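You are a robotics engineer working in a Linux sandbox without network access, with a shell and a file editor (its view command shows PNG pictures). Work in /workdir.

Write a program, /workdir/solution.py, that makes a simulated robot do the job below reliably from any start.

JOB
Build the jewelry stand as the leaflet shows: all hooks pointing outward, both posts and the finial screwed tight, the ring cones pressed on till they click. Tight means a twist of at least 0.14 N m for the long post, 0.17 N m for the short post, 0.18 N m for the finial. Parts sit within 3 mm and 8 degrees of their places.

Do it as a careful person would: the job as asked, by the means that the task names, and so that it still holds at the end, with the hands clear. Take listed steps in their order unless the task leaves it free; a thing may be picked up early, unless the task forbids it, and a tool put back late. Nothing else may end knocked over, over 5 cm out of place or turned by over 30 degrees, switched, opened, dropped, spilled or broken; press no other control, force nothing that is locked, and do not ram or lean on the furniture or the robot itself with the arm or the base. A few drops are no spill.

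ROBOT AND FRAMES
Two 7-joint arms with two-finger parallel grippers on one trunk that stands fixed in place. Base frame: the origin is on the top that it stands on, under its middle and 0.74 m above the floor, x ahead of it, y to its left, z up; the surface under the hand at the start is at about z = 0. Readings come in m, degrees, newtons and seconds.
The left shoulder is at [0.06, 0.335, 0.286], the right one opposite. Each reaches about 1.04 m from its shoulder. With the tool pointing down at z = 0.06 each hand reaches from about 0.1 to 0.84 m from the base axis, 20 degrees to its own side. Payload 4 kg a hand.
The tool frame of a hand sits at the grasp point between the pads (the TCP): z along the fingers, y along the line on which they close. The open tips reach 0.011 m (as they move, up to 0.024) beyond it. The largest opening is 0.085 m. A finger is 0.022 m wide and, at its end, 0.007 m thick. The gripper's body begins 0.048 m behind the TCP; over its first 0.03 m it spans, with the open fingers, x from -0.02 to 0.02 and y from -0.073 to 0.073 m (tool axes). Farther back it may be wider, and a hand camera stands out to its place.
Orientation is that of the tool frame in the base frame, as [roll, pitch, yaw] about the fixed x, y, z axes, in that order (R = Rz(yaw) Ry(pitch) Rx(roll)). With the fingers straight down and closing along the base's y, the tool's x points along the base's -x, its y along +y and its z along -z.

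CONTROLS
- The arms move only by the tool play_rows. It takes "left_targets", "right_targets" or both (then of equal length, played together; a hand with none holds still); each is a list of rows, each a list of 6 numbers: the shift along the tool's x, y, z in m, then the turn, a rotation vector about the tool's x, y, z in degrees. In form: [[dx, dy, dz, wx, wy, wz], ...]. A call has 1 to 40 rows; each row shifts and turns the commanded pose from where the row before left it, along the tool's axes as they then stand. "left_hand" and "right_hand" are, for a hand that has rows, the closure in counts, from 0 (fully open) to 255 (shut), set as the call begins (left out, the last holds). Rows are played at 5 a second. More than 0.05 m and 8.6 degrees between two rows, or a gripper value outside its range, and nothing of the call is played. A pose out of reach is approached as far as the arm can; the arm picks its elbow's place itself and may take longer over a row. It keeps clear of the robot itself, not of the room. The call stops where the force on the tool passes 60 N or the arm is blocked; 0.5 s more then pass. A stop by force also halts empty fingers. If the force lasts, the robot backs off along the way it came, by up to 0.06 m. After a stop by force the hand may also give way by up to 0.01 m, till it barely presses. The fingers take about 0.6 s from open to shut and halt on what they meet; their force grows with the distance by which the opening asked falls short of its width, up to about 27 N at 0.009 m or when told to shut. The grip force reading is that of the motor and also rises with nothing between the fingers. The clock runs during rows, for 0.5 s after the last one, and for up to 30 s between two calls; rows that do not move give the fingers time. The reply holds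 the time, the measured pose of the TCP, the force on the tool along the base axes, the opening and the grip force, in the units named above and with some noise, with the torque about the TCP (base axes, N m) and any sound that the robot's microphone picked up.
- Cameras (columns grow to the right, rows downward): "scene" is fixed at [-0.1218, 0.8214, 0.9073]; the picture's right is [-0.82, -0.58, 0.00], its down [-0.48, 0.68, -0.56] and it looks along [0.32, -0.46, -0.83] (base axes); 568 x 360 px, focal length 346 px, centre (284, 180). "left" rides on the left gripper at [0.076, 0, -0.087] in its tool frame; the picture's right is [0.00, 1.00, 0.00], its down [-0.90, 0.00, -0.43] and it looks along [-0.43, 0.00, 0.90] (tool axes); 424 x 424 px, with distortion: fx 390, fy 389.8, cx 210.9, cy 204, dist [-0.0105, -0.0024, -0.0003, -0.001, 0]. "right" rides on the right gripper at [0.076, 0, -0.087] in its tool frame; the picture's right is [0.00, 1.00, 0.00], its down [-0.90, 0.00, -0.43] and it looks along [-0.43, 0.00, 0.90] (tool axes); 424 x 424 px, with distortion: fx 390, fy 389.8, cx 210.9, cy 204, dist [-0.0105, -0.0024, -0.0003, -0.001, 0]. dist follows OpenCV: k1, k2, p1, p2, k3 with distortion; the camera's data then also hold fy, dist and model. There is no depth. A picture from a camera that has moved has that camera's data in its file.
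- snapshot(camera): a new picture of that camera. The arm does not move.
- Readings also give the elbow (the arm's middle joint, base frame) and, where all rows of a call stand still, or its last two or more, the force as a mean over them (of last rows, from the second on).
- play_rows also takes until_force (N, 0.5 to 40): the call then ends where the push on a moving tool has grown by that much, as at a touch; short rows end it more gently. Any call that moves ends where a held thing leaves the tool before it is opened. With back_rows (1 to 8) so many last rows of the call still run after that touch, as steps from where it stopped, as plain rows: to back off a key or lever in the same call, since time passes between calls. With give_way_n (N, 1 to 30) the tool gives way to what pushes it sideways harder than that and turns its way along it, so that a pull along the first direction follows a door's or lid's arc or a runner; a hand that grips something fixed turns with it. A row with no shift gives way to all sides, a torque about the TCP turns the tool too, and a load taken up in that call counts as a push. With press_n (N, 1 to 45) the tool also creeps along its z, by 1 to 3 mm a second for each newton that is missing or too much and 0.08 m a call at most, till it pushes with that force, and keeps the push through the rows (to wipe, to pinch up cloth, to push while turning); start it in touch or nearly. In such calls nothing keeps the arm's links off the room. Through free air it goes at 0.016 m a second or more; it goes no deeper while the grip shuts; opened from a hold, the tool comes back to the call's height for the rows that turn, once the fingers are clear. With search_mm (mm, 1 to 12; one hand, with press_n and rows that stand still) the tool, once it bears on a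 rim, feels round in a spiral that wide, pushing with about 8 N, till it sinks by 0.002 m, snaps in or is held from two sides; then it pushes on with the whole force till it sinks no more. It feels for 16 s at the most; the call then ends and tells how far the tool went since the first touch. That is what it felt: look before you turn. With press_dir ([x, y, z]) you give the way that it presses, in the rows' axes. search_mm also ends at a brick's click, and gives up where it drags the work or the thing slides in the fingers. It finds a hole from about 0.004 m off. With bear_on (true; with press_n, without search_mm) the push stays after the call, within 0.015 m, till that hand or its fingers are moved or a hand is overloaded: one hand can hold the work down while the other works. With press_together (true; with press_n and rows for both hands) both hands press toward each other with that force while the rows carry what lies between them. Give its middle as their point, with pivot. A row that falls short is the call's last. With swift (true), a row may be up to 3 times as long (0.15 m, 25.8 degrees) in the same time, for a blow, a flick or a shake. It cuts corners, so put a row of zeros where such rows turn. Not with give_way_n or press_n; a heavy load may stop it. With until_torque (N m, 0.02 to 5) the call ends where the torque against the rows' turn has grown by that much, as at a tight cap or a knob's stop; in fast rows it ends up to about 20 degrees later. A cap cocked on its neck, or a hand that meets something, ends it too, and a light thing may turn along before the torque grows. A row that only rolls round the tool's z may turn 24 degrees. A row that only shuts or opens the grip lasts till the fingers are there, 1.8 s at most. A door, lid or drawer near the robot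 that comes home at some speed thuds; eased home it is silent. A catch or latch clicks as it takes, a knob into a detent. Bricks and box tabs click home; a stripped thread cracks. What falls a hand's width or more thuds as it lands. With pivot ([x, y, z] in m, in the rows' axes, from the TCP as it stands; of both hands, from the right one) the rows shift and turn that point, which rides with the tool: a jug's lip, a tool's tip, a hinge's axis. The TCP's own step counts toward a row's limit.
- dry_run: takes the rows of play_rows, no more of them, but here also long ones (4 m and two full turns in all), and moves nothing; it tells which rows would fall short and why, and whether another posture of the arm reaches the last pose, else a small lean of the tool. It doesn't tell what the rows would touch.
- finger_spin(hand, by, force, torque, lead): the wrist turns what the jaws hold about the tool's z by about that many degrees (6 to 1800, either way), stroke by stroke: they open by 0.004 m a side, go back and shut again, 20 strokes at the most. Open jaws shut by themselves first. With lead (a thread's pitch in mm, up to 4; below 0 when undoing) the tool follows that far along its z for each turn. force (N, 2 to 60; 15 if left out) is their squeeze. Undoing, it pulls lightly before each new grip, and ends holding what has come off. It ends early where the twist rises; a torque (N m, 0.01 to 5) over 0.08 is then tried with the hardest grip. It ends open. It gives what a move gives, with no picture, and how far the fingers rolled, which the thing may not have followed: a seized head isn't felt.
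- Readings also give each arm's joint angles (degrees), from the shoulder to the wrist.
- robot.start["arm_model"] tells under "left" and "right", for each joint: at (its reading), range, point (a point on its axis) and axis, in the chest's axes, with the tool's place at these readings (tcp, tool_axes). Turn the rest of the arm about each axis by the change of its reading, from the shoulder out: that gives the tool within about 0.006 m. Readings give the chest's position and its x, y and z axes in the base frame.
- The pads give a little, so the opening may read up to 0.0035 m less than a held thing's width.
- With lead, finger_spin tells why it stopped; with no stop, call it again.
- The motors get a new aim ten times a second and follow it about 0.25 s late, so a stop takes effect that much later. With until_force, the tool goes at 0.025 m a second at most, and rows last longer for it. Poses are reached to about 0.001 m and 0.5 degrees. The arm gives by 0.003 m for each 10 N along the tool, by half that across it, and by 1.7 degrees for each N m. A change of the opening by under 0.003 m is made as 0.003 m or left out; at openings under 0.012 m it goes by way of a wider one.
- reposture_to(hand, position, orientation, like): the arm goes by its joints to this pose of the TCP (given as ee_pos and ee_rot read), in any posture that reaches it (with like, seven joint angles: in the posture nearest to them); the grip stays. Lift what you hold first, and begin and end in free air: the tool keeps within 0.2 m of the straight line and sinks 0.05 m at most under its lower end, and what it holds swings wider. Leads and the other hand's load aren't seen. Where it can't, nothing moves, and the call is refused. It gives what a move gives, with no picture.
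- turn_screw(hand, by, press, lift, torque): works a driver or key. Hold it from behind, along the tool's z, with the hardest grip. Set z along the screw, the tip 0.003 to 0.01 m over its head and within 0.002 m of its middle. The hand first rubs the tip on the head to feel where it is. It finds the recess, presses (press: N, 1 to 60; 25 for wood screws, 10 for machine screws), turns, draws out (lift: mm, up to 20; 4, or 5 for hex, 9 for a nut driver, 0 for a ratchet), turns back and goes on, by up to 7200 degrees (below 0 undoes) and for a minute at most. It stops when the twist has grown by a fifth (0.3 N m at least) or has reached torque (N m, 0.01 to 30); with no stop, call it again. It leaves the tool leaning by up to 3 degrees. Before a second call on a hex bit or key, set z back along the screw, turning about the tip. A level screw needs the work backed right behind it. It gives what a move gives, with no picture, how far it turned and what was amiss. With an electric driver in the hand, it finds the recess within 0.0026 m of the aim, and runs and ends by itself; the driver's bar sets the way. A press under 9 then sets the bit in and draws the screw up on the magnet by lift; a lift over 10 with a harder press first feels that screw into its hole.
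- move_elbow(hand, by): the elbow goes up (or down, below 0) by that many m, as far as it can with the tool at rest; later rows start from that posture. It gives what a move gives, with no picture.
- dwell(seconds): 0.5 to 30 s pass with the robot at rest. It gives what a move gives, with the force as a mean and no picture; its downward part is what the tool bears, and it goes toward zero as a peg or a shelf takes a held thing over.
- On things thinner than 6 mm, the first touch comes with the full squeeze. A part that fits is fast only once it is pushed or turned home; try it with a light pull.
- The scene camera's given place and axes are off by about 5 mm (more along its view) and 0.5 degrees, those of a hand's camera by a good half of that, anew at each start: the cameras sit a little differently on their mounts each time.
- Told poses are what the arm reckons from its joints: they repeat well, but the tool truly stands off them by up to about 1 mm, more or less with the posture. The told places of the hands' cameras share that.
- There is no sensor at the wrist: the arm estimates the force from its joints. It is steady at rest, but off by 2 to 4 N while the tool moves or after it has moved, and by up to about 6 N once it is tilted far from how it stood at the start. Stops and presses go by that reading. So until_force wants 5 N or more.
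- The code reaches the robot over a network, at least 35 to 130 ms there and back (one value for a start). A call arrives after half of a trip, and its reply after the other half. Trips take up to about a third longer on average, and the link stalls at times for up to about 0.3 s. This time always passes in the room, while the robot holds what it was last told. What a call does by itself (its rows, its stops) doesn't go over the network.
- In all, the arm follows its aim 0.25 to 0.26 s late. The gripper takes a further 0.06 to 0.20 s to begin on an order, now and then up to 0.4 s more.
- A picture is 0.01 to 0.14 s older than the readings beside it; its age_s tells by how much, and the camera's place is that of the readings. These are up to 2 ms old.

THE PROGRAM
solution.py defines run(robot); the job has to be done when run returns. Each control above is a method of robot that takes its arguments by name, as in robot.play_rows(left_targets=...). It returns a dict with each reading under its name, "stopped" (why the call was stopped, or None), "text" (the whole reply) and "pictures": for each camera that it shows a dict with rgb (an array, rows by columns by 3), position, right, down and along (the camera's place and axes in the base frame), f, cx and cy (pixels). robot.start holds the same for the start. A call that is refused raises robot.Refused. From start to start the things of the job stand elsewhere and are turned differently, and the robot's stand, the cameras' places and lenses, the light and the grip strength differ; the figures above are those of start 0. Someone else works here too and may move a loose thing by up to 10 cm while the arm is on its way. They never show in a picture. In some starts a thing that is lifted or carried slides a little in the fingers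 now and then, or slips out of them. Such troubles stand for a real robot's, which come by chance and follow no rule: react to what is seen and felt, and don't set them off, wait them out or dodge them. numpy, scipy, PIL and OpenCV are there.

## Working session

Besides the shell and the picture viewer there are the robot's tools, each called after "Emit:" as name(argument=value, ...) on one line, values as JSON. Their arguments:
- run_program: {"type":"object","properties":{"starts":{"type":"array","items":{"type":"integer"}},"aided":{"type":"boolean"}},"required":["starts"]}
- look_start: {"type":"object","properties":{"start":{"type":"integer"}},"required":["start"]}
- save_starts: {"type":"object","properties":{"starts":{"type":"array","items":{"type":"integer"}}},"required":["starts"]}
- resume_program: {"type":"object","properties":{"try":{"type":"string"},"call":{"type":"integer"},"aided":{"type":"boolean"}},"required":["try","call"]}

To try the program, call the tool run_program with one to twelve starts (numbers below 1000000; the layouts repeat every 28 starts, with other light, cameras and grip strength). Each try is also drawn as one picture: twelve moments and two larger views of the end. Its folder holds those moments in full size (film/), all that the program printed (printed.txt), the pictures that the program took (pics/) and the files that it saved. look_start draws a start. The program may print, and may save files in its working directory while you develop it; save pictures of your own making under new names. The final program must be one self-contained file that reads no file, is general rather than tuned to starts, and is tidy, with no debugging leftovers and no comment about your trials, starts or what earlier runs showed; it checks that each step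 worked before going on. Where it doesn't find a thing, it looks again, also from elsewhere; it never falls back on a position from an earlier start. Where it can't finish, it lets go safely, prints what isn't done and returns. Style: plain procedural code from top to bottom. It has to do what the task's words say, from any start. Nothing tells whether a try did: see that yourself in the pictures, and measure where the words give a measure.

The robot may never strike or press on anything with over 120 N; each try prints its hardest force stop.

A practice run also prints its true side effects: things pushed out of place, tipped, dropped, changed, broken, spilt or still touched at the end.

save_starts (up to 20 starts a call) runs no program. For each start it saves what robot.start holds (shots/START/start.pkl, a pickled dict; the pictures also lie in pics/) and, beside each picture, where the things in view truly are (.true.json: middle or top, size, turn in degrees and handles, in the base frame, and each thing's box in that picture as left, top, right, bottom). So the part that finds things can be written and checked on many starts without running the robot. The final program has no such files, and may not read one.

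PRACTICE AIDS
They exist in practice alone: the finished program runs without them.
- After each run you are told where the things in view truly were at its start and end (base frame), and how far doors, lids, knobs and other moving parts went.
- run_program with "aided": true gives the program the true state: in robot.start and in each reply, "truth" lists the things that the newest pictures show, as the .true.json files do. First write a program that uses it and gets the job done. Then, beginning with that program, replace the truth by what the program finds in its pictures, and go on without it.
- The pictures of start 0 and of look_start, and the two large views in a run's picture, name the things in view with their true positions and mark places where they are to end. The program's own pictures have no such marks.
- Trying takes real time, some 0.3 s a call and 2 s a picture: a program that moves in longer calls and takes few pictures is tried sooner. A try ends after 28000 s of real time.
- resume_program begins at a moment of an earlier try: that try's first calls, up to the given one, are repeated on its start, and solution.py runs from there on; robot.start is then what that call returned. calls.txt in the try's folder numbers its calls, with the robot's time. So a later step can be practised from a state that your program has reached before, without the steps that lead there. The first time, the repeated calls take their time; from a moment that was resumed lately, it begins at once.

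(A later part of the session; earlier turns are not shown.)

Emit:
run_program(starts=[2101,2108,2112,2117,2118,2124,2125,2100,2105,2109,2111,2121])

```text
start 2101: the program ran to its end; ended at 1970 s after 765 calls; force stops 0; side effects: none; picture: runs/050_start2101/film.png
truly, at the start (base frame, m): marble slab middle [0.29, 0.25, 0.016], turned -90.0 degrees; earring dish middle [0.422, 0.292, 0.013], turned -12.0 degrees; two-sided mirror middle [0.361, 0.458, 0.041], turned -99.0 degrees; six-way hub middle [0.453, 0.01, 0.013], turned -70.0 degrees; long hook middle [0.166, -0.244, 0.007], turned -89.0 degrees; long hook middle [0.158, 0.261, 0.007], turned 105.0 degrees; long hook middle [0.311, -0.018, 0.02], turned -163.0 degrees; long hook middle [0.118, 0.034, 0.007], turned 159.0 degrees; long hook middle [0.365, -0.107, 0.007], turned 93.0 degrees; four-way hub middle [0.531, 0.571, 0.013], turned -84.0 degrees; short hook middle [0.357, 0.574, 0.007], turned 151.0 degrees; short hook middle [0.435, 0.562, 0.007], turned -145.0 degrees; short hook middle [0.38, 0.693, 0.007], turned -169.0 degrees; ring cone middle [0.486, 0.211, 0.008], turned 154.0 degrees; ring cone middle [0.056, 0.207, 0.008], turned 7.0 degrees; ring cone middle [0.504, -0.115, 0.008], turned 113.0 degrees
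truly, at the end (base frame, m): marble slab middle [0.29, 0.25, 0.016], turned -90.0 degrees; earring dish middle [0.262, 0.358, 0.031], turned -4.0 degrees; two-sided mirror middle [0.336, 0.35, 0.059], turned -90.0 degrees; six-way hub middle [0.289, 0.25, 0.101], turned -31.0 degrees; long hook middle [0.346, 0.282, 0.108], turned 29.0 degrees; long hook middle [0.231, 0.217, 0.106], turned -151.0 degrees; long hook middle [0.288, 0.183, 0.106], turned -91.0 degrees; long hook middle [0.29, 0.316, 0.106], turned 89.0 degrees; long hook middle [0.233, 0.284, 0.108], turned 149.0 degrees; long hook middle [0.346, 0.216, 0.108], turned -31.0 degrees; four-way hub middle [0.29, 0.25, 0.167], turned -92.0 degrees; short hook middle [0.234, 0.251, 0.174], turned 178.0 degrees; short hook middle [0.345, 0.248, 0.174], turned -2.0 degrees; short hook middle [0.29, 0.305, 0.174], turned 91.0 degrees; short hook middle [0.288, 0.194, 0.174], turned -91.0 degrees; ring cone middle [0.33, 0.16, 0.047], turned -100.0 degrees
At the short hook: the short hook lies otherwise than expected.
The stand is built.

start 2108: the program ran to its end; ended at 2176 s after 812 calls; force stops 1, the hardest at 60 N; side effects: none; picture: runs/050_start2108/film.png
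truly, at the start (base frame, m): marble slab middle [0.29, -0.25, 0.016], turned -90.0 degrees; earring dish middle [0.129, -0.09, 0.013], turned -11.0 degrees; two-sided mirror middle [0.346, -0.03, 0.041], turned -94.0 degrees; six-way hub middle [0.576, -0.48, 0.013], turned -87.0 degrees; long hook middle [0.166, -0.187, 0.007], turned 97.0 degrees; long hook middle [0.247, -0.473, 0.009], turned 61.0 degrees; long hook middle [0.515, -0.695, 0.007], turned 24.0 degrees; long hook middle [0.45, -0.391, 0.007], turned 76.0 degrees; four-way hub middle [0.461, -0.015, 0.013], turned -8.0 degrees; short hook middle [0.378, 0.154, 0.007], turned 157.0 degrees; short hook middle [0.153, 0.209, 0.007], turned 104.0 degrees; short hook middle [0.188, 0.112, 0.007], turned 55.0 degrees; short hook middle [0.128, -0.002, 0.007], turned 51.0 degrees; ring cone middle [0.158, -0.384, 0.008], turned -152.0 degrees; ring cone middle [0.412, -0.558, 0.008], turned 36.0 degrees; ring cone middle [0.42, -0.643, 0.008], turned -178.0 degrees
truly, at the end (base frame, m): marble slab middle [0.29, -0.25, 0.016], turned -90.0 degrees; earring dish middle [0.262, -0.142, 0.031], turned -83.0 degrees; two-sided mirror middle [0.336, -0.15, 0.059], turned -90.0 degrees; six-way hub middle [0.29, -0.25, 0.101], turned -30.0 degrees; long hook middle [0.233, -0.283, 0.108], turned -150.0 degrees; long hook middle [0.232, -0.217, 0.108], turned 150.0 degrees; long hook middle [0.346, -0.217, 0.108], turned 30.0 degrees; long hook middle [0.289, -0.184, 0.108], turned 90.0 degrees; long hook middle [0.347, -0.283, 0.108], turned -30.0 degrees; long hook middle [0.291, -0.316, 0.108], turned -87.0 degrees; four-way hub middle [0.29, -0.25, 0.167], turned 0.0 degrees; short hook middle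 [0.29, -0.194, 0.174], turned 88.0 degrees; short hook middle [0.29, -0.306, 0.174], turned -91.0 degrees; short hook middle [0.346, -0.25, 0.174], turned 2.0 degrees; short hook middle [0.234, -0.25, 0.174], turned 180.0 degrees; ring cone middle [0.33, -0.34, 0.047], turned 41.0 degrees
At the cone: there is no room to grip the cone.
At the long hook: the long hook slipped out of the fingers.
At the long hook: the long hook is not where it was.
At the short hook: the short hook sits badly in the fingers.
At the short hook: the short hook slipped out of the fingers.
At the short hook: there was no way to fit a short hook.
At the short hook: there was no way to fit a short hook.
At the short hook: there was no way to fit a short hook.
At the finial: the finial is not where it was.
At the finial: the finial slipped out of the fingers.
At the finial: there was no way to fit a finial.
At the finial: the finial slipped out of the fingers.
The stand is built.

start 2112: the program ran to its end; ended at 2056 s after 781 calls; force stops 0; side effects: none; picture: runs/050_start2112/film.png
truly, at the start (base frame, m): marble slab middle [0.29, 0.35, 0.016], turned -90.0 degrees; six-way hub middle [0.452, 0.518, 0.013], turned 92.0 degrees; long hook middle [0.503, 0.007, 0.007], turned 152.0 degrees; long hook middle [0.237, -0.009, 0.007], turned -131.0 degrees; long hook middle [0.399, 0.105, 0.007], turned -17.0 degrees; long hook middle [0.154, 0.387, 0.007], turned -155.0 degrees; long hook middle [0.078, -0.009, 0.007], turned 91.0 degrees; long hook middle [0.453, -0.072, 0.007], turned -1.0 degrees; four-way hub middle [0.114, 0.682, 0.013], turned -129.0 degrees; short hook middle [0.153, 0.823, 0.007], turned -142.0 degrees; short hook middle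 [0.416, 0.76, 0.007], turned 127.0 degrees; short hook middle [0.304, 0.868, 0.007], turned 72.0 degrees; ring cone middle [0.407, 0.267, 0.008], turned -113.0 degrees; ring cone middle [0.079, 0.181, 0.008], turned -114.0 degrees; ring cone middle [0.224, 0.075, 0.008], turned -120.0 degrees; long post middle [0.462, 0.338, 0.054], turned -67.0 degrees
truly, at the end (base frame, m): marble slab middle [0.289, 0.351, 0.016], turned -90.0 degrees; earring dish middle [0.261, 0.459, 0.031], turned 47.0 degrees; two-sided mirror middle [0.336, 0.451, 0.059], turned -90.0 degrees; six-way hub middle [0.29, 0.35, 0.101], turned 89.0 degrees; long hook middle [0.289, 0.284, 0.106], turned -91.0 degrees; long hook middle [0.233, 0.384, 0.108], turned 149.0 degrees; long hook middle [0.29, 0.417, 0.106], turned 89.0 degrees; long hook middle [0.233, 0.317, 0.108], turned -147.0 degrees; long hook middle [0.347, 0.316, 0.106], turned -31.0 degrees; long hook middle [0.347, 0.382, 0.108], turned 29.0 degrees; four-way hub middle [0.289, 0.351, 0.167], turned -178.0 degrees; short hook middle [0.233, 0.349, 0.174], turned 179.0 degrees; short hook middle [0.286, 0.407, 0.174], turned 94.0 degrees; short hook middle [0.344, 0.353, 0.174], turned 3.0 degrees; short hook middle [0.29, 0.295, 0.174], turned -89.0 degrees; ring cone middle [0.329, 0.261, 0.047], turned -59.0 degrees
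At the six-way hub: the six-way hub sits badly in the fingers.
At the six-way hub: the six-way hub slipped out of the fingers.
At the long hook: the long hook slipped out of the fingers.
At the short hook: the short hook lies otherwise than expected.
The stand is built.

start 2117: the program ran to its end; ended at 2218 s after 850 calls; force stops 0; side effects: none; picture: runs/050_start2117/film.png
truly, at the start (base frame, m): marble slab middle [0.29, 0.35, 0.016], turned -90.0 degrees; earring dish middle [0.386, 0.789, 0.013], turned -92.0 degrees; two-sided mirror middle [0.273, 0.555, 0.041], turned -81.0 degrees; six-way hub middle [0.422, 0.077, 0.013], turned -69.0 degrees; long hook middle [0.489, 0.308, 0.007], turned -79.0 degrees; long hook middle [0.15, 0.4, 0.007], turned 79.0 degrees; long hook middle [0.264, 0.083, 0.007], turned 125.0 degrees; long hook middle [0.285, -0.184, 0.007], turned 96.0 degrees; long hook middle [0.106, 0.038, 0.007], turned -107.0 degrees; long hook middle [0.518, -0.081, 0.007], turned -79.0 degrees; four-way hub middle [0.485, 0.623, 0.013], turned 94.0 degrees; short hook middle [0.354, 0.637, 0.007], turned 120.0 degrees; ring cone middle [0.19, 0.089, 0.008], turned -11.0 degrees; ring cone middle [0.159, 0.238, 0.008], turned -154.0 degrees; ring cone middle [0.224, -0.028, 0.008], turned 137.0 degrees; long post middle [0.412, 0.279, 0.054], turned -128.0 degrees
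truly, at the end (base frame, m): marble slab middle [0.29, 0.351, 0.016], turned -90.0 degrees; earring dish middle [0.262, 0.459, 0.031], turned -142.0 degrees; two-sided mirror middle [0.336, 0.451, 0.059], turned -89.0 degrees; six-way hub middle [0.29, 0.351, 0.101], turned -30.0 degrees; long hook middle [0.347, 0.384, 0.108], turned 30.0 degrees; long hook middle [0.233, 0.317, 0.106], turned -150.0 degrees; long hook middle [0.29, 0.418, 0.106], turned 90.0 degrees; long hook middle [0.291, 0.284, 0.106], turned -89.0 degrees; long hook middle [0.232, 0.384, 0.106], turned 150.0 degrees; long hook middle [0.348, 0.32, 0.108], turned -24.0 degrees; four-way hub middle [0.29, 0.351, 0.167], turned 91.0 degrees; short hook middle [0.346, 0.352, 0.174], turned 0.0 degrees; short hook middle [0.288, 0.407, 0.174], turned 92.0 degrees; short hook middle [0.292, 0.296, 0.174], turned -86.0 degrees; short hook middle [0.234, 0.35, 0.174], turned -179.0 degrees; ring cone middle [0.33, 0.261, 0.047], turned 8.0 degrees
At the cone: the right arm finds no clear way.
At the long hook: there was no way to fit a long hook.
At the long hook: the long hook was not gripped well.
At the long hook: there was no way to fit a long hook.
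At the long hook: there was no way to fit a long hook.
At the short hook: the short hook lies otherwise than expected.
The stand is built.

start 2118: the program ran to its end; ended at 2136 s after 817 calls; force stops 0; side effects: none; picture: runs/050_start2118/film.png
truly, at the start (base frame, m): marble slab middle [0.311, -0.243, 0.016], turned -88.0 degrees; earring dish middle [0.123, 0.077, 0.013], turned 95.0 degrees; two-sided mirror middle [0.315, -0.031, 0.041], turned -89.0 degrees; six-way hub middle [0.497, -0.524, 0.013], turned -69.0 degrees; long hook middle [0.071, -0.664, 0.007], turned -81.0 degrees; long hook middle [0.175, -0.65, 0.007], turned 65.0 degrees; long hook middle [0.235, -0.733, 0.009], turned -22.0 degrees; long hook middle [0.169, -0.37, 0.007], turned -97.0 degrees; long hook middle [0.202, -0.478, 0.007], turned 138.0 degrees; long hook middle [0.404, -0.671, 0.007], turned -77.0 degrees; four-way hub middle [0.468, -0.049, 0.013], turned -176.0 degrees; short hook middle [0.091, -0.058, 0.007], turned 132.0 degrees; short hook middle [0.23, 0.122, 0.008], turned -86.0 degrees; short hook middle [0.195, 0.038, 0.007], turned -83.0 degrees; short hook middle [0.497, 0.17, 0.007], turned -134.0 degrees; ring cone middle [0.431, -0.154, 0.008], turned 100.0 degrees
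truly, at the end (base frame, m): marble slab middle [0.31, -0.242, 0.016], turned -88.0 degrees; earring dish middle [0.279, -0.136, 0.031], turned 48.0 degrees; two-sided mirror middle [0.353, -0.141, 0.059], turned -88.0 degrees; six-way hub middle [0.31, -0.242, 0.101], turned -29.0 degrees; long hook middle [0.253, -0.277, 0.106], turned -149.0 degrees; long hook middle [0.368, -0.275, 0.108], turned -29.0 degrees; long hook middle [0.309, -0.175, 0.106], turned 91.0 degrees; long hook middle [0.252, -0.209, 0.106], turned 151.0 degrees; long hook middle [0.31, -0.308, 0.108], turned -92.0 degrees; four-way hub middle [0.31, -0.242, 0.167], turned -178.0 degrees; short hook middle [0.308, -0.186, 0.174], turned 92.0 degrees; short hook middle [0.312, -0.298, 0.174], turned -88.0 degrees; short hook middle [0.254, -0.244, 0.174], turned -179.0 degrees; short hook middle [0.366, -0.24, 0.174], turned 1.0 degrees; ring cone middle [0.274, -0.334, 0.047], turned -58.0 degrees; ring cone middle [0.354, -0.331, 0.047], turned 61.0 degrees
At the six-way hub: the six-way hub sits badly in the fingers.
At the long hook: the long hook slipped out of the fingers.
At the long hook: the long hook does not look as expected.
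At the short hook: the short hook does not look as expected.
The stand is built.

start 2124: the program ran to its end; ended at 2278 s after 880 calls; force stops 0; side effects: none; picture: runs/050_start2124/film.png
truly, at the start (base frame, m): marble slab middle [0.29, -0.35, 0.016], turned -90.0 degrees; earring dish middle [0.45, 0.056, 0.013], turned 162.0 degrees; two-sided mirror middle [0.369, -0.134, 0.041], turned -109.0 degrees; six-way hub middle [0.448, -0.662, 0.013], turned 72.0 degrees; long hook middle [0.28, -0.596, 0.005], turned -64.0 degrees; long hook middle [0.265, -0.704, 0.007], turned -65.0 degrees; long hook middle [0.091, -0.781, 0.007], turned -151.0 degrees; long hook middle [0.082, -0.491, 0.007], turned 168.0 degrees; long hook middle [0.381, -0.792, 0.007], turned -123.0 degrees; long hook middle [0.035, -0.653, 0.007], turned 174.0 degrees; short hook middle [0.364, -0.05, 0.007], turned 23.0 degrees; short hook middle [0.261, -0.021, 0.02], turned 19.0 degrees; ring cone middle [0.421, -0.261, 0.008], turned 38.0 degrees; ring cone middle [0.165, -0.411, 0.008], turned 107.0 degrees; ring cone middle [0.132, -0.65, 0.008], turned 89.0 degrees; long post middle [0.459, -0.461, 0.054], turned -62.0 degrees
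truly, at the end (base frame, m): marble slab middle [0.29, -0.35, 0.016], turned -90.0 degrees; earring dish middle [0.262, -0.242, 0.031], turned 132.0 degrees; six-way hub middle [0.29, -0.35, 0.101], turned 91.0 degrees; long hook middle [0.235, -0.386, 0.108], turned -144.0 degrees; long hook middle [0.348, -0.383, 0.106], turned -29.0 degrees; long hook middle [0.233, -0.318, 0.108], turned 151.0 degrees; long hook middle [0.291, -0.417, 0.106], turned -89.0 degrees; four-way hub middle [0.29, -0.35, 0.167], turned -91.0 degrees; short hook middle [0.289, -0.406, 0.174], turned -92.0 degrees; short hook middle [0.234, -0.35, 0.174], turned 179.0 degrees; short hook middle [0.291, -0.294, 0.174], turned 88.0 degrees; ring cone middle [0.29, -0.475, 0.047], turned 0.0 degrees; ring cone middle [0.25, -0.44, 0.047], turned 79.0 degrees; ring cone middle [0.33, -0.44, 0.047], turned -39.0 degrees; long post middle [0.29, -0.35, 0.072], turned 10.0 degrees; short post middle [0.29, -0.35, 0.153], turned -106.0 degrees
At the mirror: the short post is not where it was.
At the cone: the cone is not where it was.
At the short post: there was no way to fit a short post.
At the short post: there was no way to fit a short post.
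At the short hook: the short hook is not where it was.
At the short hook: a short hook was missing.
At the short hook: there is no room to grip the short hook.
The stand is built.

start 2125: the program ran to its end; ended at 2509 s after 913 calls; force stops 0; side effects: none; picture: runs/050_start2125/film.png
truly, at the start (base frame, m): marble slab middle [0.279, -0.053, 0.016], turned -91.0 degrees; earring dish middle [0.171, 0.155, 0.013], turned 50.0 degrees; two-sided mirror middle [0.285, 0.155, 0.041], turned -72.0 degrees; six-way hub middle [0.461, -0.277, 0.013], turned -75.0 degrees; long hook middle [0.493, -0.039, 0.007], turned -106.0 degrees; long hook middle [0.14, -0.46, 0.007], turned 51.0 degrees; long hook middle [0.448, -0.589, 0.007], turned 122.0 degrees; long hook middle [0.111, -0.45, 0.007], turned -150.0 degrees; long hook middle [0.272, -0.337, 0.007], turned 97.0 degrees; long hook middle [0.392, -0.385, 0.007], turned 40.0 degrees; four-way hub middle [0.453, 0.331, 0.013], turned 12.0 degrees; short hook middle [0.466, 0.041, 0.007], turned -17.0 degrees; short hook middle [0.387, 0.155, 0.007], turned 4.0 degrees; short hook middle [0.193, 0.255, 0.007], turned -150.0 degrees; ring cone middle [0.141, -0.3, 0.008], turned 155.0 degrees; ring cone middle [0.226, -0.433, 0.008], turned -64.0 degrees
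truly, at the end (base frame, m): marble slab middle [0.279, -0.053, 0.016], turned -91.0 degrees; earring dish middle [0.255, 0.056, 0.031], turned -2.0 degrees; two-sided mirror middle [0.327, 0.046, 0.059], turned -91.0 degrees; six-way hub middle [0.279, -0.053, 0.101], turned -92.0 degrees; long hook middle [0.278, -0.12, 0.106], turned -92.0 degrees; long hook middle [0.281, 0.014, 0.106], turned 88.0 degrees; long hook middle [0.336, -0.088, 0.106], turned -32.0 degrees; long hook middle [0.222, -0.085, 0.108], turned -152.0 degrees; long hook middle [0.223, -0.019, 0.108], turned 150.0 degrees; four-way hub middle [0.279, -0.054, 0.167], turned -92.0 degrees; short hook middle [0.335, -0.055, 0.174], turned -2.0 degrees; short hook middle [0.282, 0.002, 0.174], turned 88.0 degrees; short hook middle [0.278, -0.11, 0.174], turned -92.0 degrees; short hook middle [0.224, -0.051, 0.174], turned 178.0 degrees; ring cone middle [0.276, -0.178, 0.047], turned -122.0 degrees; ring cone middle [0.317, -0.144, 0.047], turned 26.0 degrees
At the cone: the cone is not where it was.
At the long hook: there was no way to fit a long hook.
At the long hook: there is no room to grip the long hook.
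At the long hook: there was no way to fit a long hook.
At the long hook: a long hook was missing.
At the long hook: there was no way to fit a long hook.
At the long hook: there is no room to grip the long hook.
At the long hook: the long hook does not look as expected.
At the long hook: a long hook was missing.
At the long hook: there was no way to fit a long hook.
At the long hook: a long hook was missing.
At the long hook: there was no way to fit a long hook.
At the long hook: the long hook does not look as expected.
At the long hook: the long hook is not where it was.
At the long hook: there was no way to fit a long hook.
At the long hook: there was no way to fit a long hook.
The stand is built.

start 2100: the program ran to its end; ended at 2332 s after 894 calls; force stops 0; side effects: none; picture: runs/050_start2100/film.png
truly, at the start (base frame, m): marble slab middle [0.29, 0.25, 0.016], turned -90.0 degrees; earring dish middle [0.132, 0.675, 0.013], turned -169.0 degrees; two-sided mirror middle [0.369, 0.499, 0.041], turned -87.0 degrees; six-way hub middle [0.46, 0.276, 0.013], turned -48.0 degrees; long hook middle [0.39, -0.033, 0.007], turned -126.0 degrees; long hook middle [0.508, 0.093, 0.007], turned 133.0 degrees; long hook middle [0.065, 0.239, 0.007], turned 159.0 degrees; long hook middle [0.411, -0.163, 0.007], turned 1.0 degrees; long hook middle [0.222, -0.179, 0.007], turned -167.0 degrees; long hook middle [0.126, 0.151, 0.007], turned -42.0 degrees; four-way hub middle [0.47, 0.625, 0.013], turned 163.0 degrees; short hook middle [0.338, 0.62, 0.007], turned 101.0 degrees; short hook middle [0.591, 0.5, 0.007], turned -21.0 degrees; ring cone middle [0.243, 0.037, 0.008], turned -134.0 degrees; ring cone middle [0.115, -0.003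, 0.008], turned -116.0 degrees; long post middle [0.472, 0.167, 0.054], turned -111.0 degrees
truly, at the end (base frame, m): marble slab middle [0.29, 0.248, 0.016], turned -90.0 degrees; earring dish middle [0.262, 0.357, 0.031], turned 123.0 degrees; two-sided mirror middle [0.336, 0.349, 0.059], turned -89.0 degrees; six-way hub middle [0.29, 0.248, 0.101], turned -30.0 degrees; long hook middle [0.233, 0.281, 0.108], turned 150.0 degrees; long hook middle [0.232, 0.215, 0.106], turned -150.0 degrees; long hook middle [0.289, 0.315, 0.106], turned 91.0 degrees; long hook middle [0.348, 0.281, 0.106], turned 30.0 degrees; long hook middle [0.348, 0.215, 0.106], turned -30.0 degrees; long hook middle [0.289, 0.182, 0.108], turned -90.0 degrees; four-way hub middle [0.29, 0.248, 0.167], turned 89.0 degrees; short hook middle [0.346, 0.246, 0.174], turned -1.0 degrees; short hook middle [0.235, 0.248, 0.174], turned -179.0 degrees; short hook middle [0.289, 0.192, 0.174], turned -91.0 degrees; short hook middle [0.292, 0.303, 0.174], turned 89.0 degrees; ring cone middle [0.33, 0.158, 0.047], turned -24.0 degrees
At the long hook: the long hook lies otherwise than expected.
At the long hook: the long hook slipped out of the fingers.
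At the long hook: the long hook does not look as expected.
At the long hook: the long hook was not gripped well.
At the long hook: the long hook slipped out of the fingers.
At the short hook: the short hook does not go into its seat.
At the short hook: the short hook lies otherwise than expected.
At the finial: the finial slipped out of the fingers.
The stand is built.

start 2105: the program ran to its end; ended at 2100 s after 802 calls; force stops 0; side effects: none; picture: runs/050_start2105/film.png
truly, at the start (base frame, m): marble slab middle [0.277, 0.046, 0.016], turned -93.0 degrees; earring dish middle [0.185, 0.278, 0.013], turned 24.0 degrees; two-sided mirror middle [0.31, 0.258, 0.041], turned -95.0 degrees; six-way hub middle [0.47, -0.157, 0.013], turned 80.0 degrees; long hook middle [0.56, -0.26, 0.007], turned -22.0 degrees; long hook middle [0.375, -0.493, 0.007], turned -8.0 degrees; long hook middle [0.407, -0.48, 0.007], turned -17.0 degrees; long hook middle [0.126, -0.41, 0.007], turned 85.0 degrees; long hook middle [0.19, -0.163, 0.007], turned -111.0 degrees; long hook middle [0.494, -0.351, 0.009], turned -22.0 degrees; four-way hub middle [0.475, 0.278, 0.013], turned -91.0 degrees; short hook middle [0.312, 0.358, 0.007], turned 102.0 degrees; short hook middle [0.51, 0.035, 0.007], turned 99.0 degrees; short hook middle [0.417, 0.398, 0.007], turned 108.0 degrees; ring cone middle [0.46, -0.258, 0.008], turned 53.0 degrees; ring cone middle [0.1, -0.188, 0.008], turned -106.0 degrees
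truly, at the end (base frame, m): marble slab middle [0.278, 0.046, 0.016], turned -93.0 degrees; earring dish middle [0.256, 0.155, 0.031], turned 72.0 degrees; two-sided mirror middle [0.329, 0.144, 0.059], turned -93.0 degrees; six-way hub middle [0.278, 0.046, 0.101], turned 87.0 degrees; long hook middle [0.274, -0.02, 0.108], turned -93.0 degrees; long hook middle [0.223, 0.083, 0.108], turned 146.0 degrees; long hook middle [0.219, 0.017, 0.108], turned -154.0 degrees; long hook middle [0.333, 0.011, 0.108], turned -32.0 degrees; four-way hub middle [0.277, 0.046, 0.167], turned -91.0 degrees; short hook middle [0.275, -0.01, 0.174], turned -94.0 degrees; short hook middle [0.278, 0.102, 0.174], turned 91.0 degrees; short hook middle [0.222, 0.046, 0.174], turned -180.0 degrees; short hook middle [0.333, 0.045, 0.174], turned -2.0 degrees; ring cone middle [0.233, -0.042, 0.047], turned -2.0 degrees; ring cone middle [0.271, -0.079, 0.047], turned 76.0 degrees; ring cone middle [0.312, -0.046, 0.047], turned -3.0 degrees
At the short post: the short post slipped out of the fingers.
At the short hook: the short hook sits badly in the fingers.
At the short hook: there is nowhere to put the short hook.
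At the short hook: there was no way to fit a short hook.
The stand is built.

start 2109: the program ran to its end; ended at 2178 s after 824 calls; force stops 0; side effects: none; picture: runs/050_start2109/film.png
truly, at the start (base frame, m): marble slab middle [0.29, -0.15, 0.016], turned -90.0 degrees; earring dish middle [0.193, 0.08, 0.013], turned -102.0 degrees; two-sided mirror middle [0.308, 0.07, 0.041], turned -62.0 degrees; six-way hub middle [0.462, -0.349, 0.013], turned 40.0 degrees; long hook middle [0.34, -0.601, 0.009], turned -103.0 degrees; long hook middle [0.421, -0.469, 0.007], turned 25.0 degrees; long hook middle [0.255, -0.459, 0.007], turned 93.0 degrees; long hook middle [0.179, -0.651, 0.007], turned 87.0 degrees; long hook middle [0.064, -0.458, 0.007], turned 76.0 degrees; four-way hub middle [0.449, 0.092, 0.013], turned 98.0 degrees; ring cone middle [0.098, -0.539, 0.008], turned -76.0 degrees; ring cone middle [0.395, -0.541, 0.008], turned 137.0 degrees; ring cone middle [0.501, -0.553, 0.008], turned -95.0 degrees; long post middle [0.393, -0.19, 0.054], turned -106.0 degrees; short post middle [0.083, 0.007, 0.013], turned -95.0 degrees; finial middle [0.461, -0.146, 0.014], turned -80.0 degrees
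truly, at the end (base frame, m): marble slab middle [0.29, -0.151, 0.016], turned -90.0 degrees; earring dish middle [0.263, -0.043, 0.031], turned -151.0 degrees; two-sided mirror middle [0.336, -0.051, 0.059], turned -90.0 degrees; six-way hub middle [0.291, -0.151, 0.101], turned 91.0 degrees; long hook middle [0.232, -0.12, 0.108], turned 154.0 degrees; long hook middle [0.349, -0.184, 0.106], turned -29.0 degrees; long hook middle [0.347, -0.116, 0.108], turned 33.0 degrees; long hook middle [0.29, -0.084, 0.108], turned 91.0 degrees; long hook middle [0.294, -0.217, 0.108], turned -84.0 degrees; long hook middle [0.234, -0.184, 0.108], turned -150.0 degrees; four-way hub middle [0.291, -0.151, 0.167], turned 87.0 degrees; short hook middle [0.288, -0.207, 0.174], turned -93.0 degrees; short hook middle [0.347, -0.154, 0.174], turned -3.0 degrees; short hook middle [0.293, -0.095, 0.174], turned 87.0 degrees; short hook middle [0.235, -0.15, 0.174], turned 180.0 degrees; ring cone middle [0.25, -0.241, 0.047], turned 101.0 degrees
At the six-way hub: the six-way hub sits badly in the fingers.
At the short post: the stand does not look as expected.
At the short hook: the short hook lies otherwise than expected.
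At the short hook: the short hook slipped out of the fingers.
The stand is built.

start 2111: the program ran to its end; ended at 2078 s after 793 calls; force stops 0; side effects: none; picture: runs/050_start2111/film.png
truly, at the start (base frame, m): marble slab middle [0.31, -0.055, 0.016], turned -90.0 degrees; earring dish middle [0.147, 0.089, 0.013], turned 34.0 degrees; two-sided mirror middle [0.284, 0.17, 0.041], turned -97.0 degrees; six-way hub middle [0.457, -0.293, 0.013], turned -93.0 degrees; long hook middle [0.126, -0.188, 0.007], turned -55.0 degrees; long hook middle [0.508, -0.519, 0.007], turned 175.0 degrees; long hook middle [0.193, -0.164, 0.007], turned 100.0 degrees; long hook middle [0.487, -0.198, 0.007], turned 177.0 degrees; long hook middle [0.504, -0.406, 0.007], turned 89.0 degrees; long hook middle [0.325, -0.589, 0.007], turned 44.0 degrees; four-way hub middle [0.464, -0.026, 0.013], turned -174.0 degrees; short hook middle [0.351, 0.313, 0.007], turned 15.0 degrees; short hook middle [0.366, 0.445, 0.007], turned 14.0 degrees; short hook middle [0.433, 0.312, 0.007], turned -121.0 degrees; short hook middle [0.568, 0.169, 0.007], turned 132.0 degrees; ring cone middle [0.488, -0.119, 0.008], turned -123.0 degrees
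truly, at the end (base frame, m): marble slab middle [0.31, -0.056, 0.016], turned -90.0 degrees; earring dish middle [0.281, 0.052, 0.031], turned 46.0 degrees; two-sided mirror middle [0.355, 0.045, 0.059], turned -90.0 degrees; six-way hub middle [0.31, -0.056, 0.101], turned 32.0 degrees; long hook middle [0.311, -0.122, 0.108], turned -88.0 degrees; long hook middle [0.308, 0.011, 0.106], turned 92.0 degrees; long hook middle [0.25, -0.024, 0.106], turned 152.0 degrees; long hook middle [0.369, -0.087, 0.106], turned -28.0 degrees; long hook middle [0.367, -0.021, 0.106], turned 32.0 degrees; long hook middle [0.252, -0.09, 0.106], turned -148.0 degrees; four-way hub middle [0.309, -0.056, 0.167], turned -180.0 degrees; short hook middle [0.309, 0.0, 0.174], turned 90.0 degrees; short hook middle [0.365, -0.055, 0.174], turned 2.0 degrees; short hook middle [0.253, -0.056, 0.174], turned -179.0 degrees; short hook middle [0.31, -0.111, 0.174], turned -90.0 degrees; ring cone middle [0.31, -0.181, 0.047], turned 1.0 degrees
At the six-way hub: there was no way to fit a six-way hub.
At the six-way hub: there was no way to fit a six-way hub.
The stand is built.

start 2121: the program ran to its end; ended at 2112 s after 899 calls; force stops 0; side effects: none; picture: runs/050_start2121/film.png
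truly, at the start (base frame, m): marble slab middle [0.214, -0.065, 0.016], turned 94.0 degrees; two-sided mirror middle [0.353, 0.101, 0.041], turned -78.0 degrees; six-way hub middle [0.55, -0.439, 0.013], turned -108.0 degrees; long hook middle [0.265, -0.262, 0.007], turned 11.0 degrees; long hook middle [0.203, -0.463, 0.007], turned -6.0 degrees; long hook middle [0.295, -0.56, 0.007], turned 97.0 degrees; long hook middle [0.243, -0.653, 0.007], turned 172.0 degrees; long hook middle [0.406, -0.476, 0.007], turned 120.0 degrees; long hook middle [0.165, -0.311, 0.007], turned -157.0 degrees; four-way hub middle [0.448, -0.071, 0.013], turned -49.0 degrees; short hook middle [0.268, 0.414, 0.007], turned -96.0 degrees; short hook middle [0.478, 0.181, 0.007], turned 52.0 degrees; short hook middle [0.21, 0.288, 0.007], turned 11.0 degrees; ring cone middle [0.425, -0.377, 0.008], turned 141.0 degrees; ring cone middle [0.521, -0.55, 0.008], turned 45.0 degrees; ring cone middle [0.104, -0.474, 0.008], turned 152.0 degrees
truly, at the end (base frame, m): marble slab middle [0.214, -0.065, 0.016], turned 94.0 degrees; earring dish middle [0.249, -0.171, 0.031], turned 88.0 degrees; two-sided mirror middle [0.175, -0.167, 0.059], turned -86.0 degrees; six-way hub middle [0.214, -0.065, 0.101], turned -27.0 degrees; long hook middle [0.273, -0.094, 0.108], turned -26.0 degrees; four-way hub middle [0.214, -0.065, 0.167], turned -89.0 degrees; short hook middle [0.27, -0.065, 0.174], turned 0.0 degrees; short hook middle [0.398, 0.341, 0.023], turned -180.0 degrees; short hook middle [0.215, -0.121, 0.174], turned -89.0 degrees; ring cone middle [0.248, 0.027, 0.047], turned -150.0 degrees; long post middle [0.214, -0.065, 0.072], turned -45.0 degrees; finial middle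 [0.364, -0.182, 0.014], turned -73.0 degrees
At the cone: the cone slipped out of the fingers.
At the long hook: the long hook sits badly in the fingers.
At the long hook: the long hook slipped out of the fingers.
At the short hook: the right arm finds no clear way.
At the short hook: the short hook slipped out of the fingers.
At the short hook: the short hook was not gripped well.
At the short hook: the short hook was not gripped well.
At the short hook: the short hook was not gripped well.
At the short hook: the short hook was not gripped well.
At the short hook: the short hook was not gripped well.
At the short hook: the short hook is not where it was.
At the short hook: the finial is not where it was.
At the short hook: the short hook was not gripped well.
At the short hook: the short hook was not gripped well.
At the short hook: the short hook was not gripped well.
At the short hook: the short hook is not where it was.
At the short hook: the short hook was not gripped well.
At the short hook: the finial is not where it was.
At the short hook: the short hook is not where it was.
At the short hook: the short hook was not gripped well.
At the short hook: the short hook is not where it was.
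At the short hook: the short hook was not gripped well.
At the short hook: the short hook was not gripped well.
At the short hook: the short hook does not look as expected.
At the short hook: the short hook was not gripped well.
At the short hook: the short hook was not gripped well.
Stopped: no way was found to fit the short hook.
Not done: 1 x short hook not fitted, 1 x finial not fitted.
```

View /workdir/runs/050_start2121/film.png

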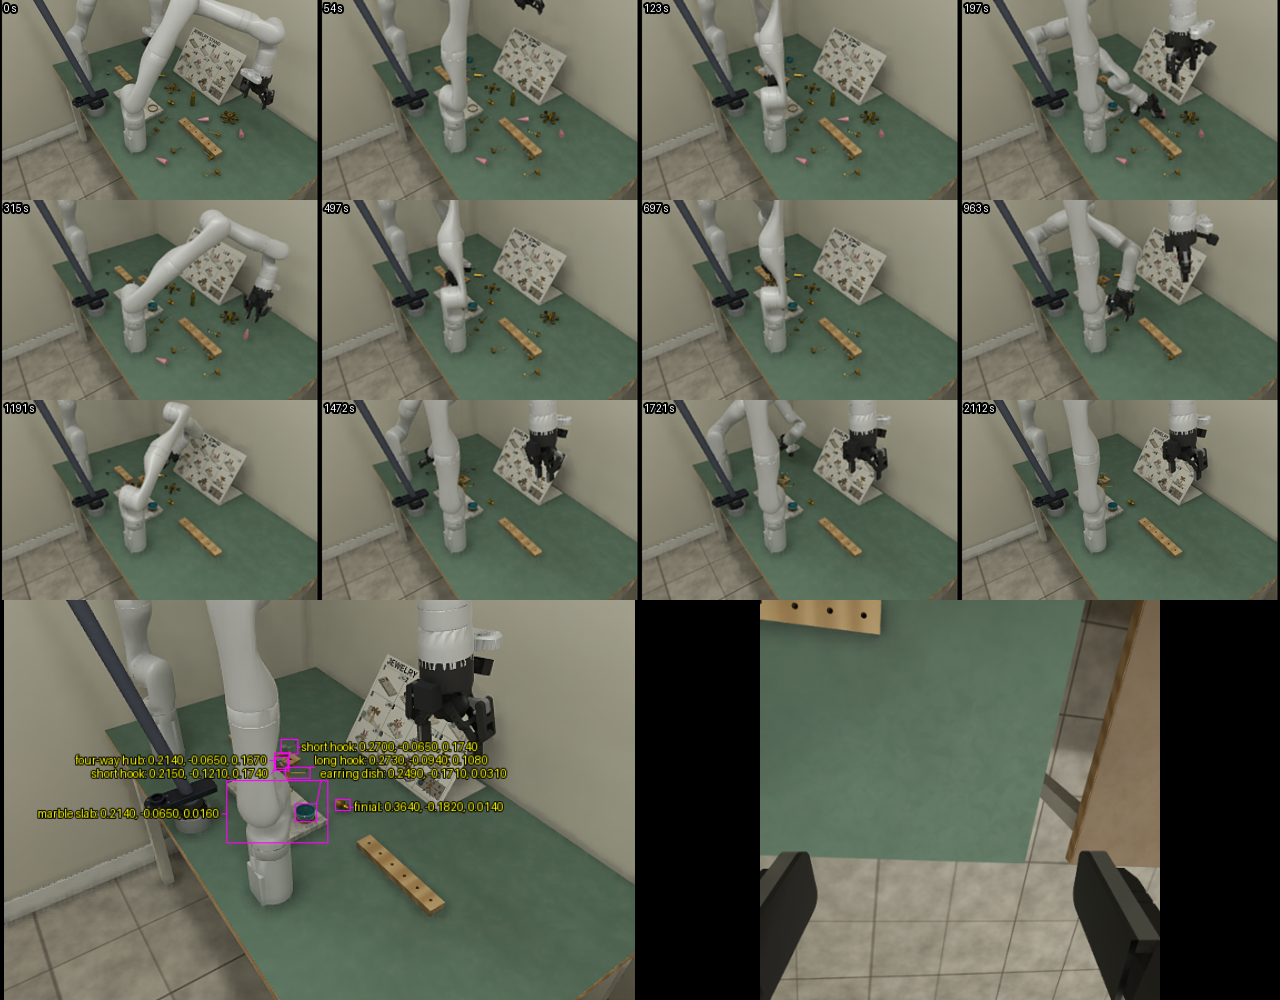

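```bash
cd /workdir && python - <<'E'
from PIL import Image, ImageDraw
import glob
fs=sorted(glob.glob('runs/050_start2121/pics/*.png'))
fs=[f for f in fs if int(f.split('/')[-1][:3])>=660]
print(len(fs))
fs=fs[:30]
W=Image.new('RGB',(6*280,5*280))
for i,f in enumerate(fs):
    im=Image.open(f).resize((280,280)); ImageDraw.Draw(im).text((3,3),f.split('/')[-1],fill='yellow'); W.paste(im,(i%6*280,i//6*280))
W.save('tmp/m.png')
E
```

```text
45
```

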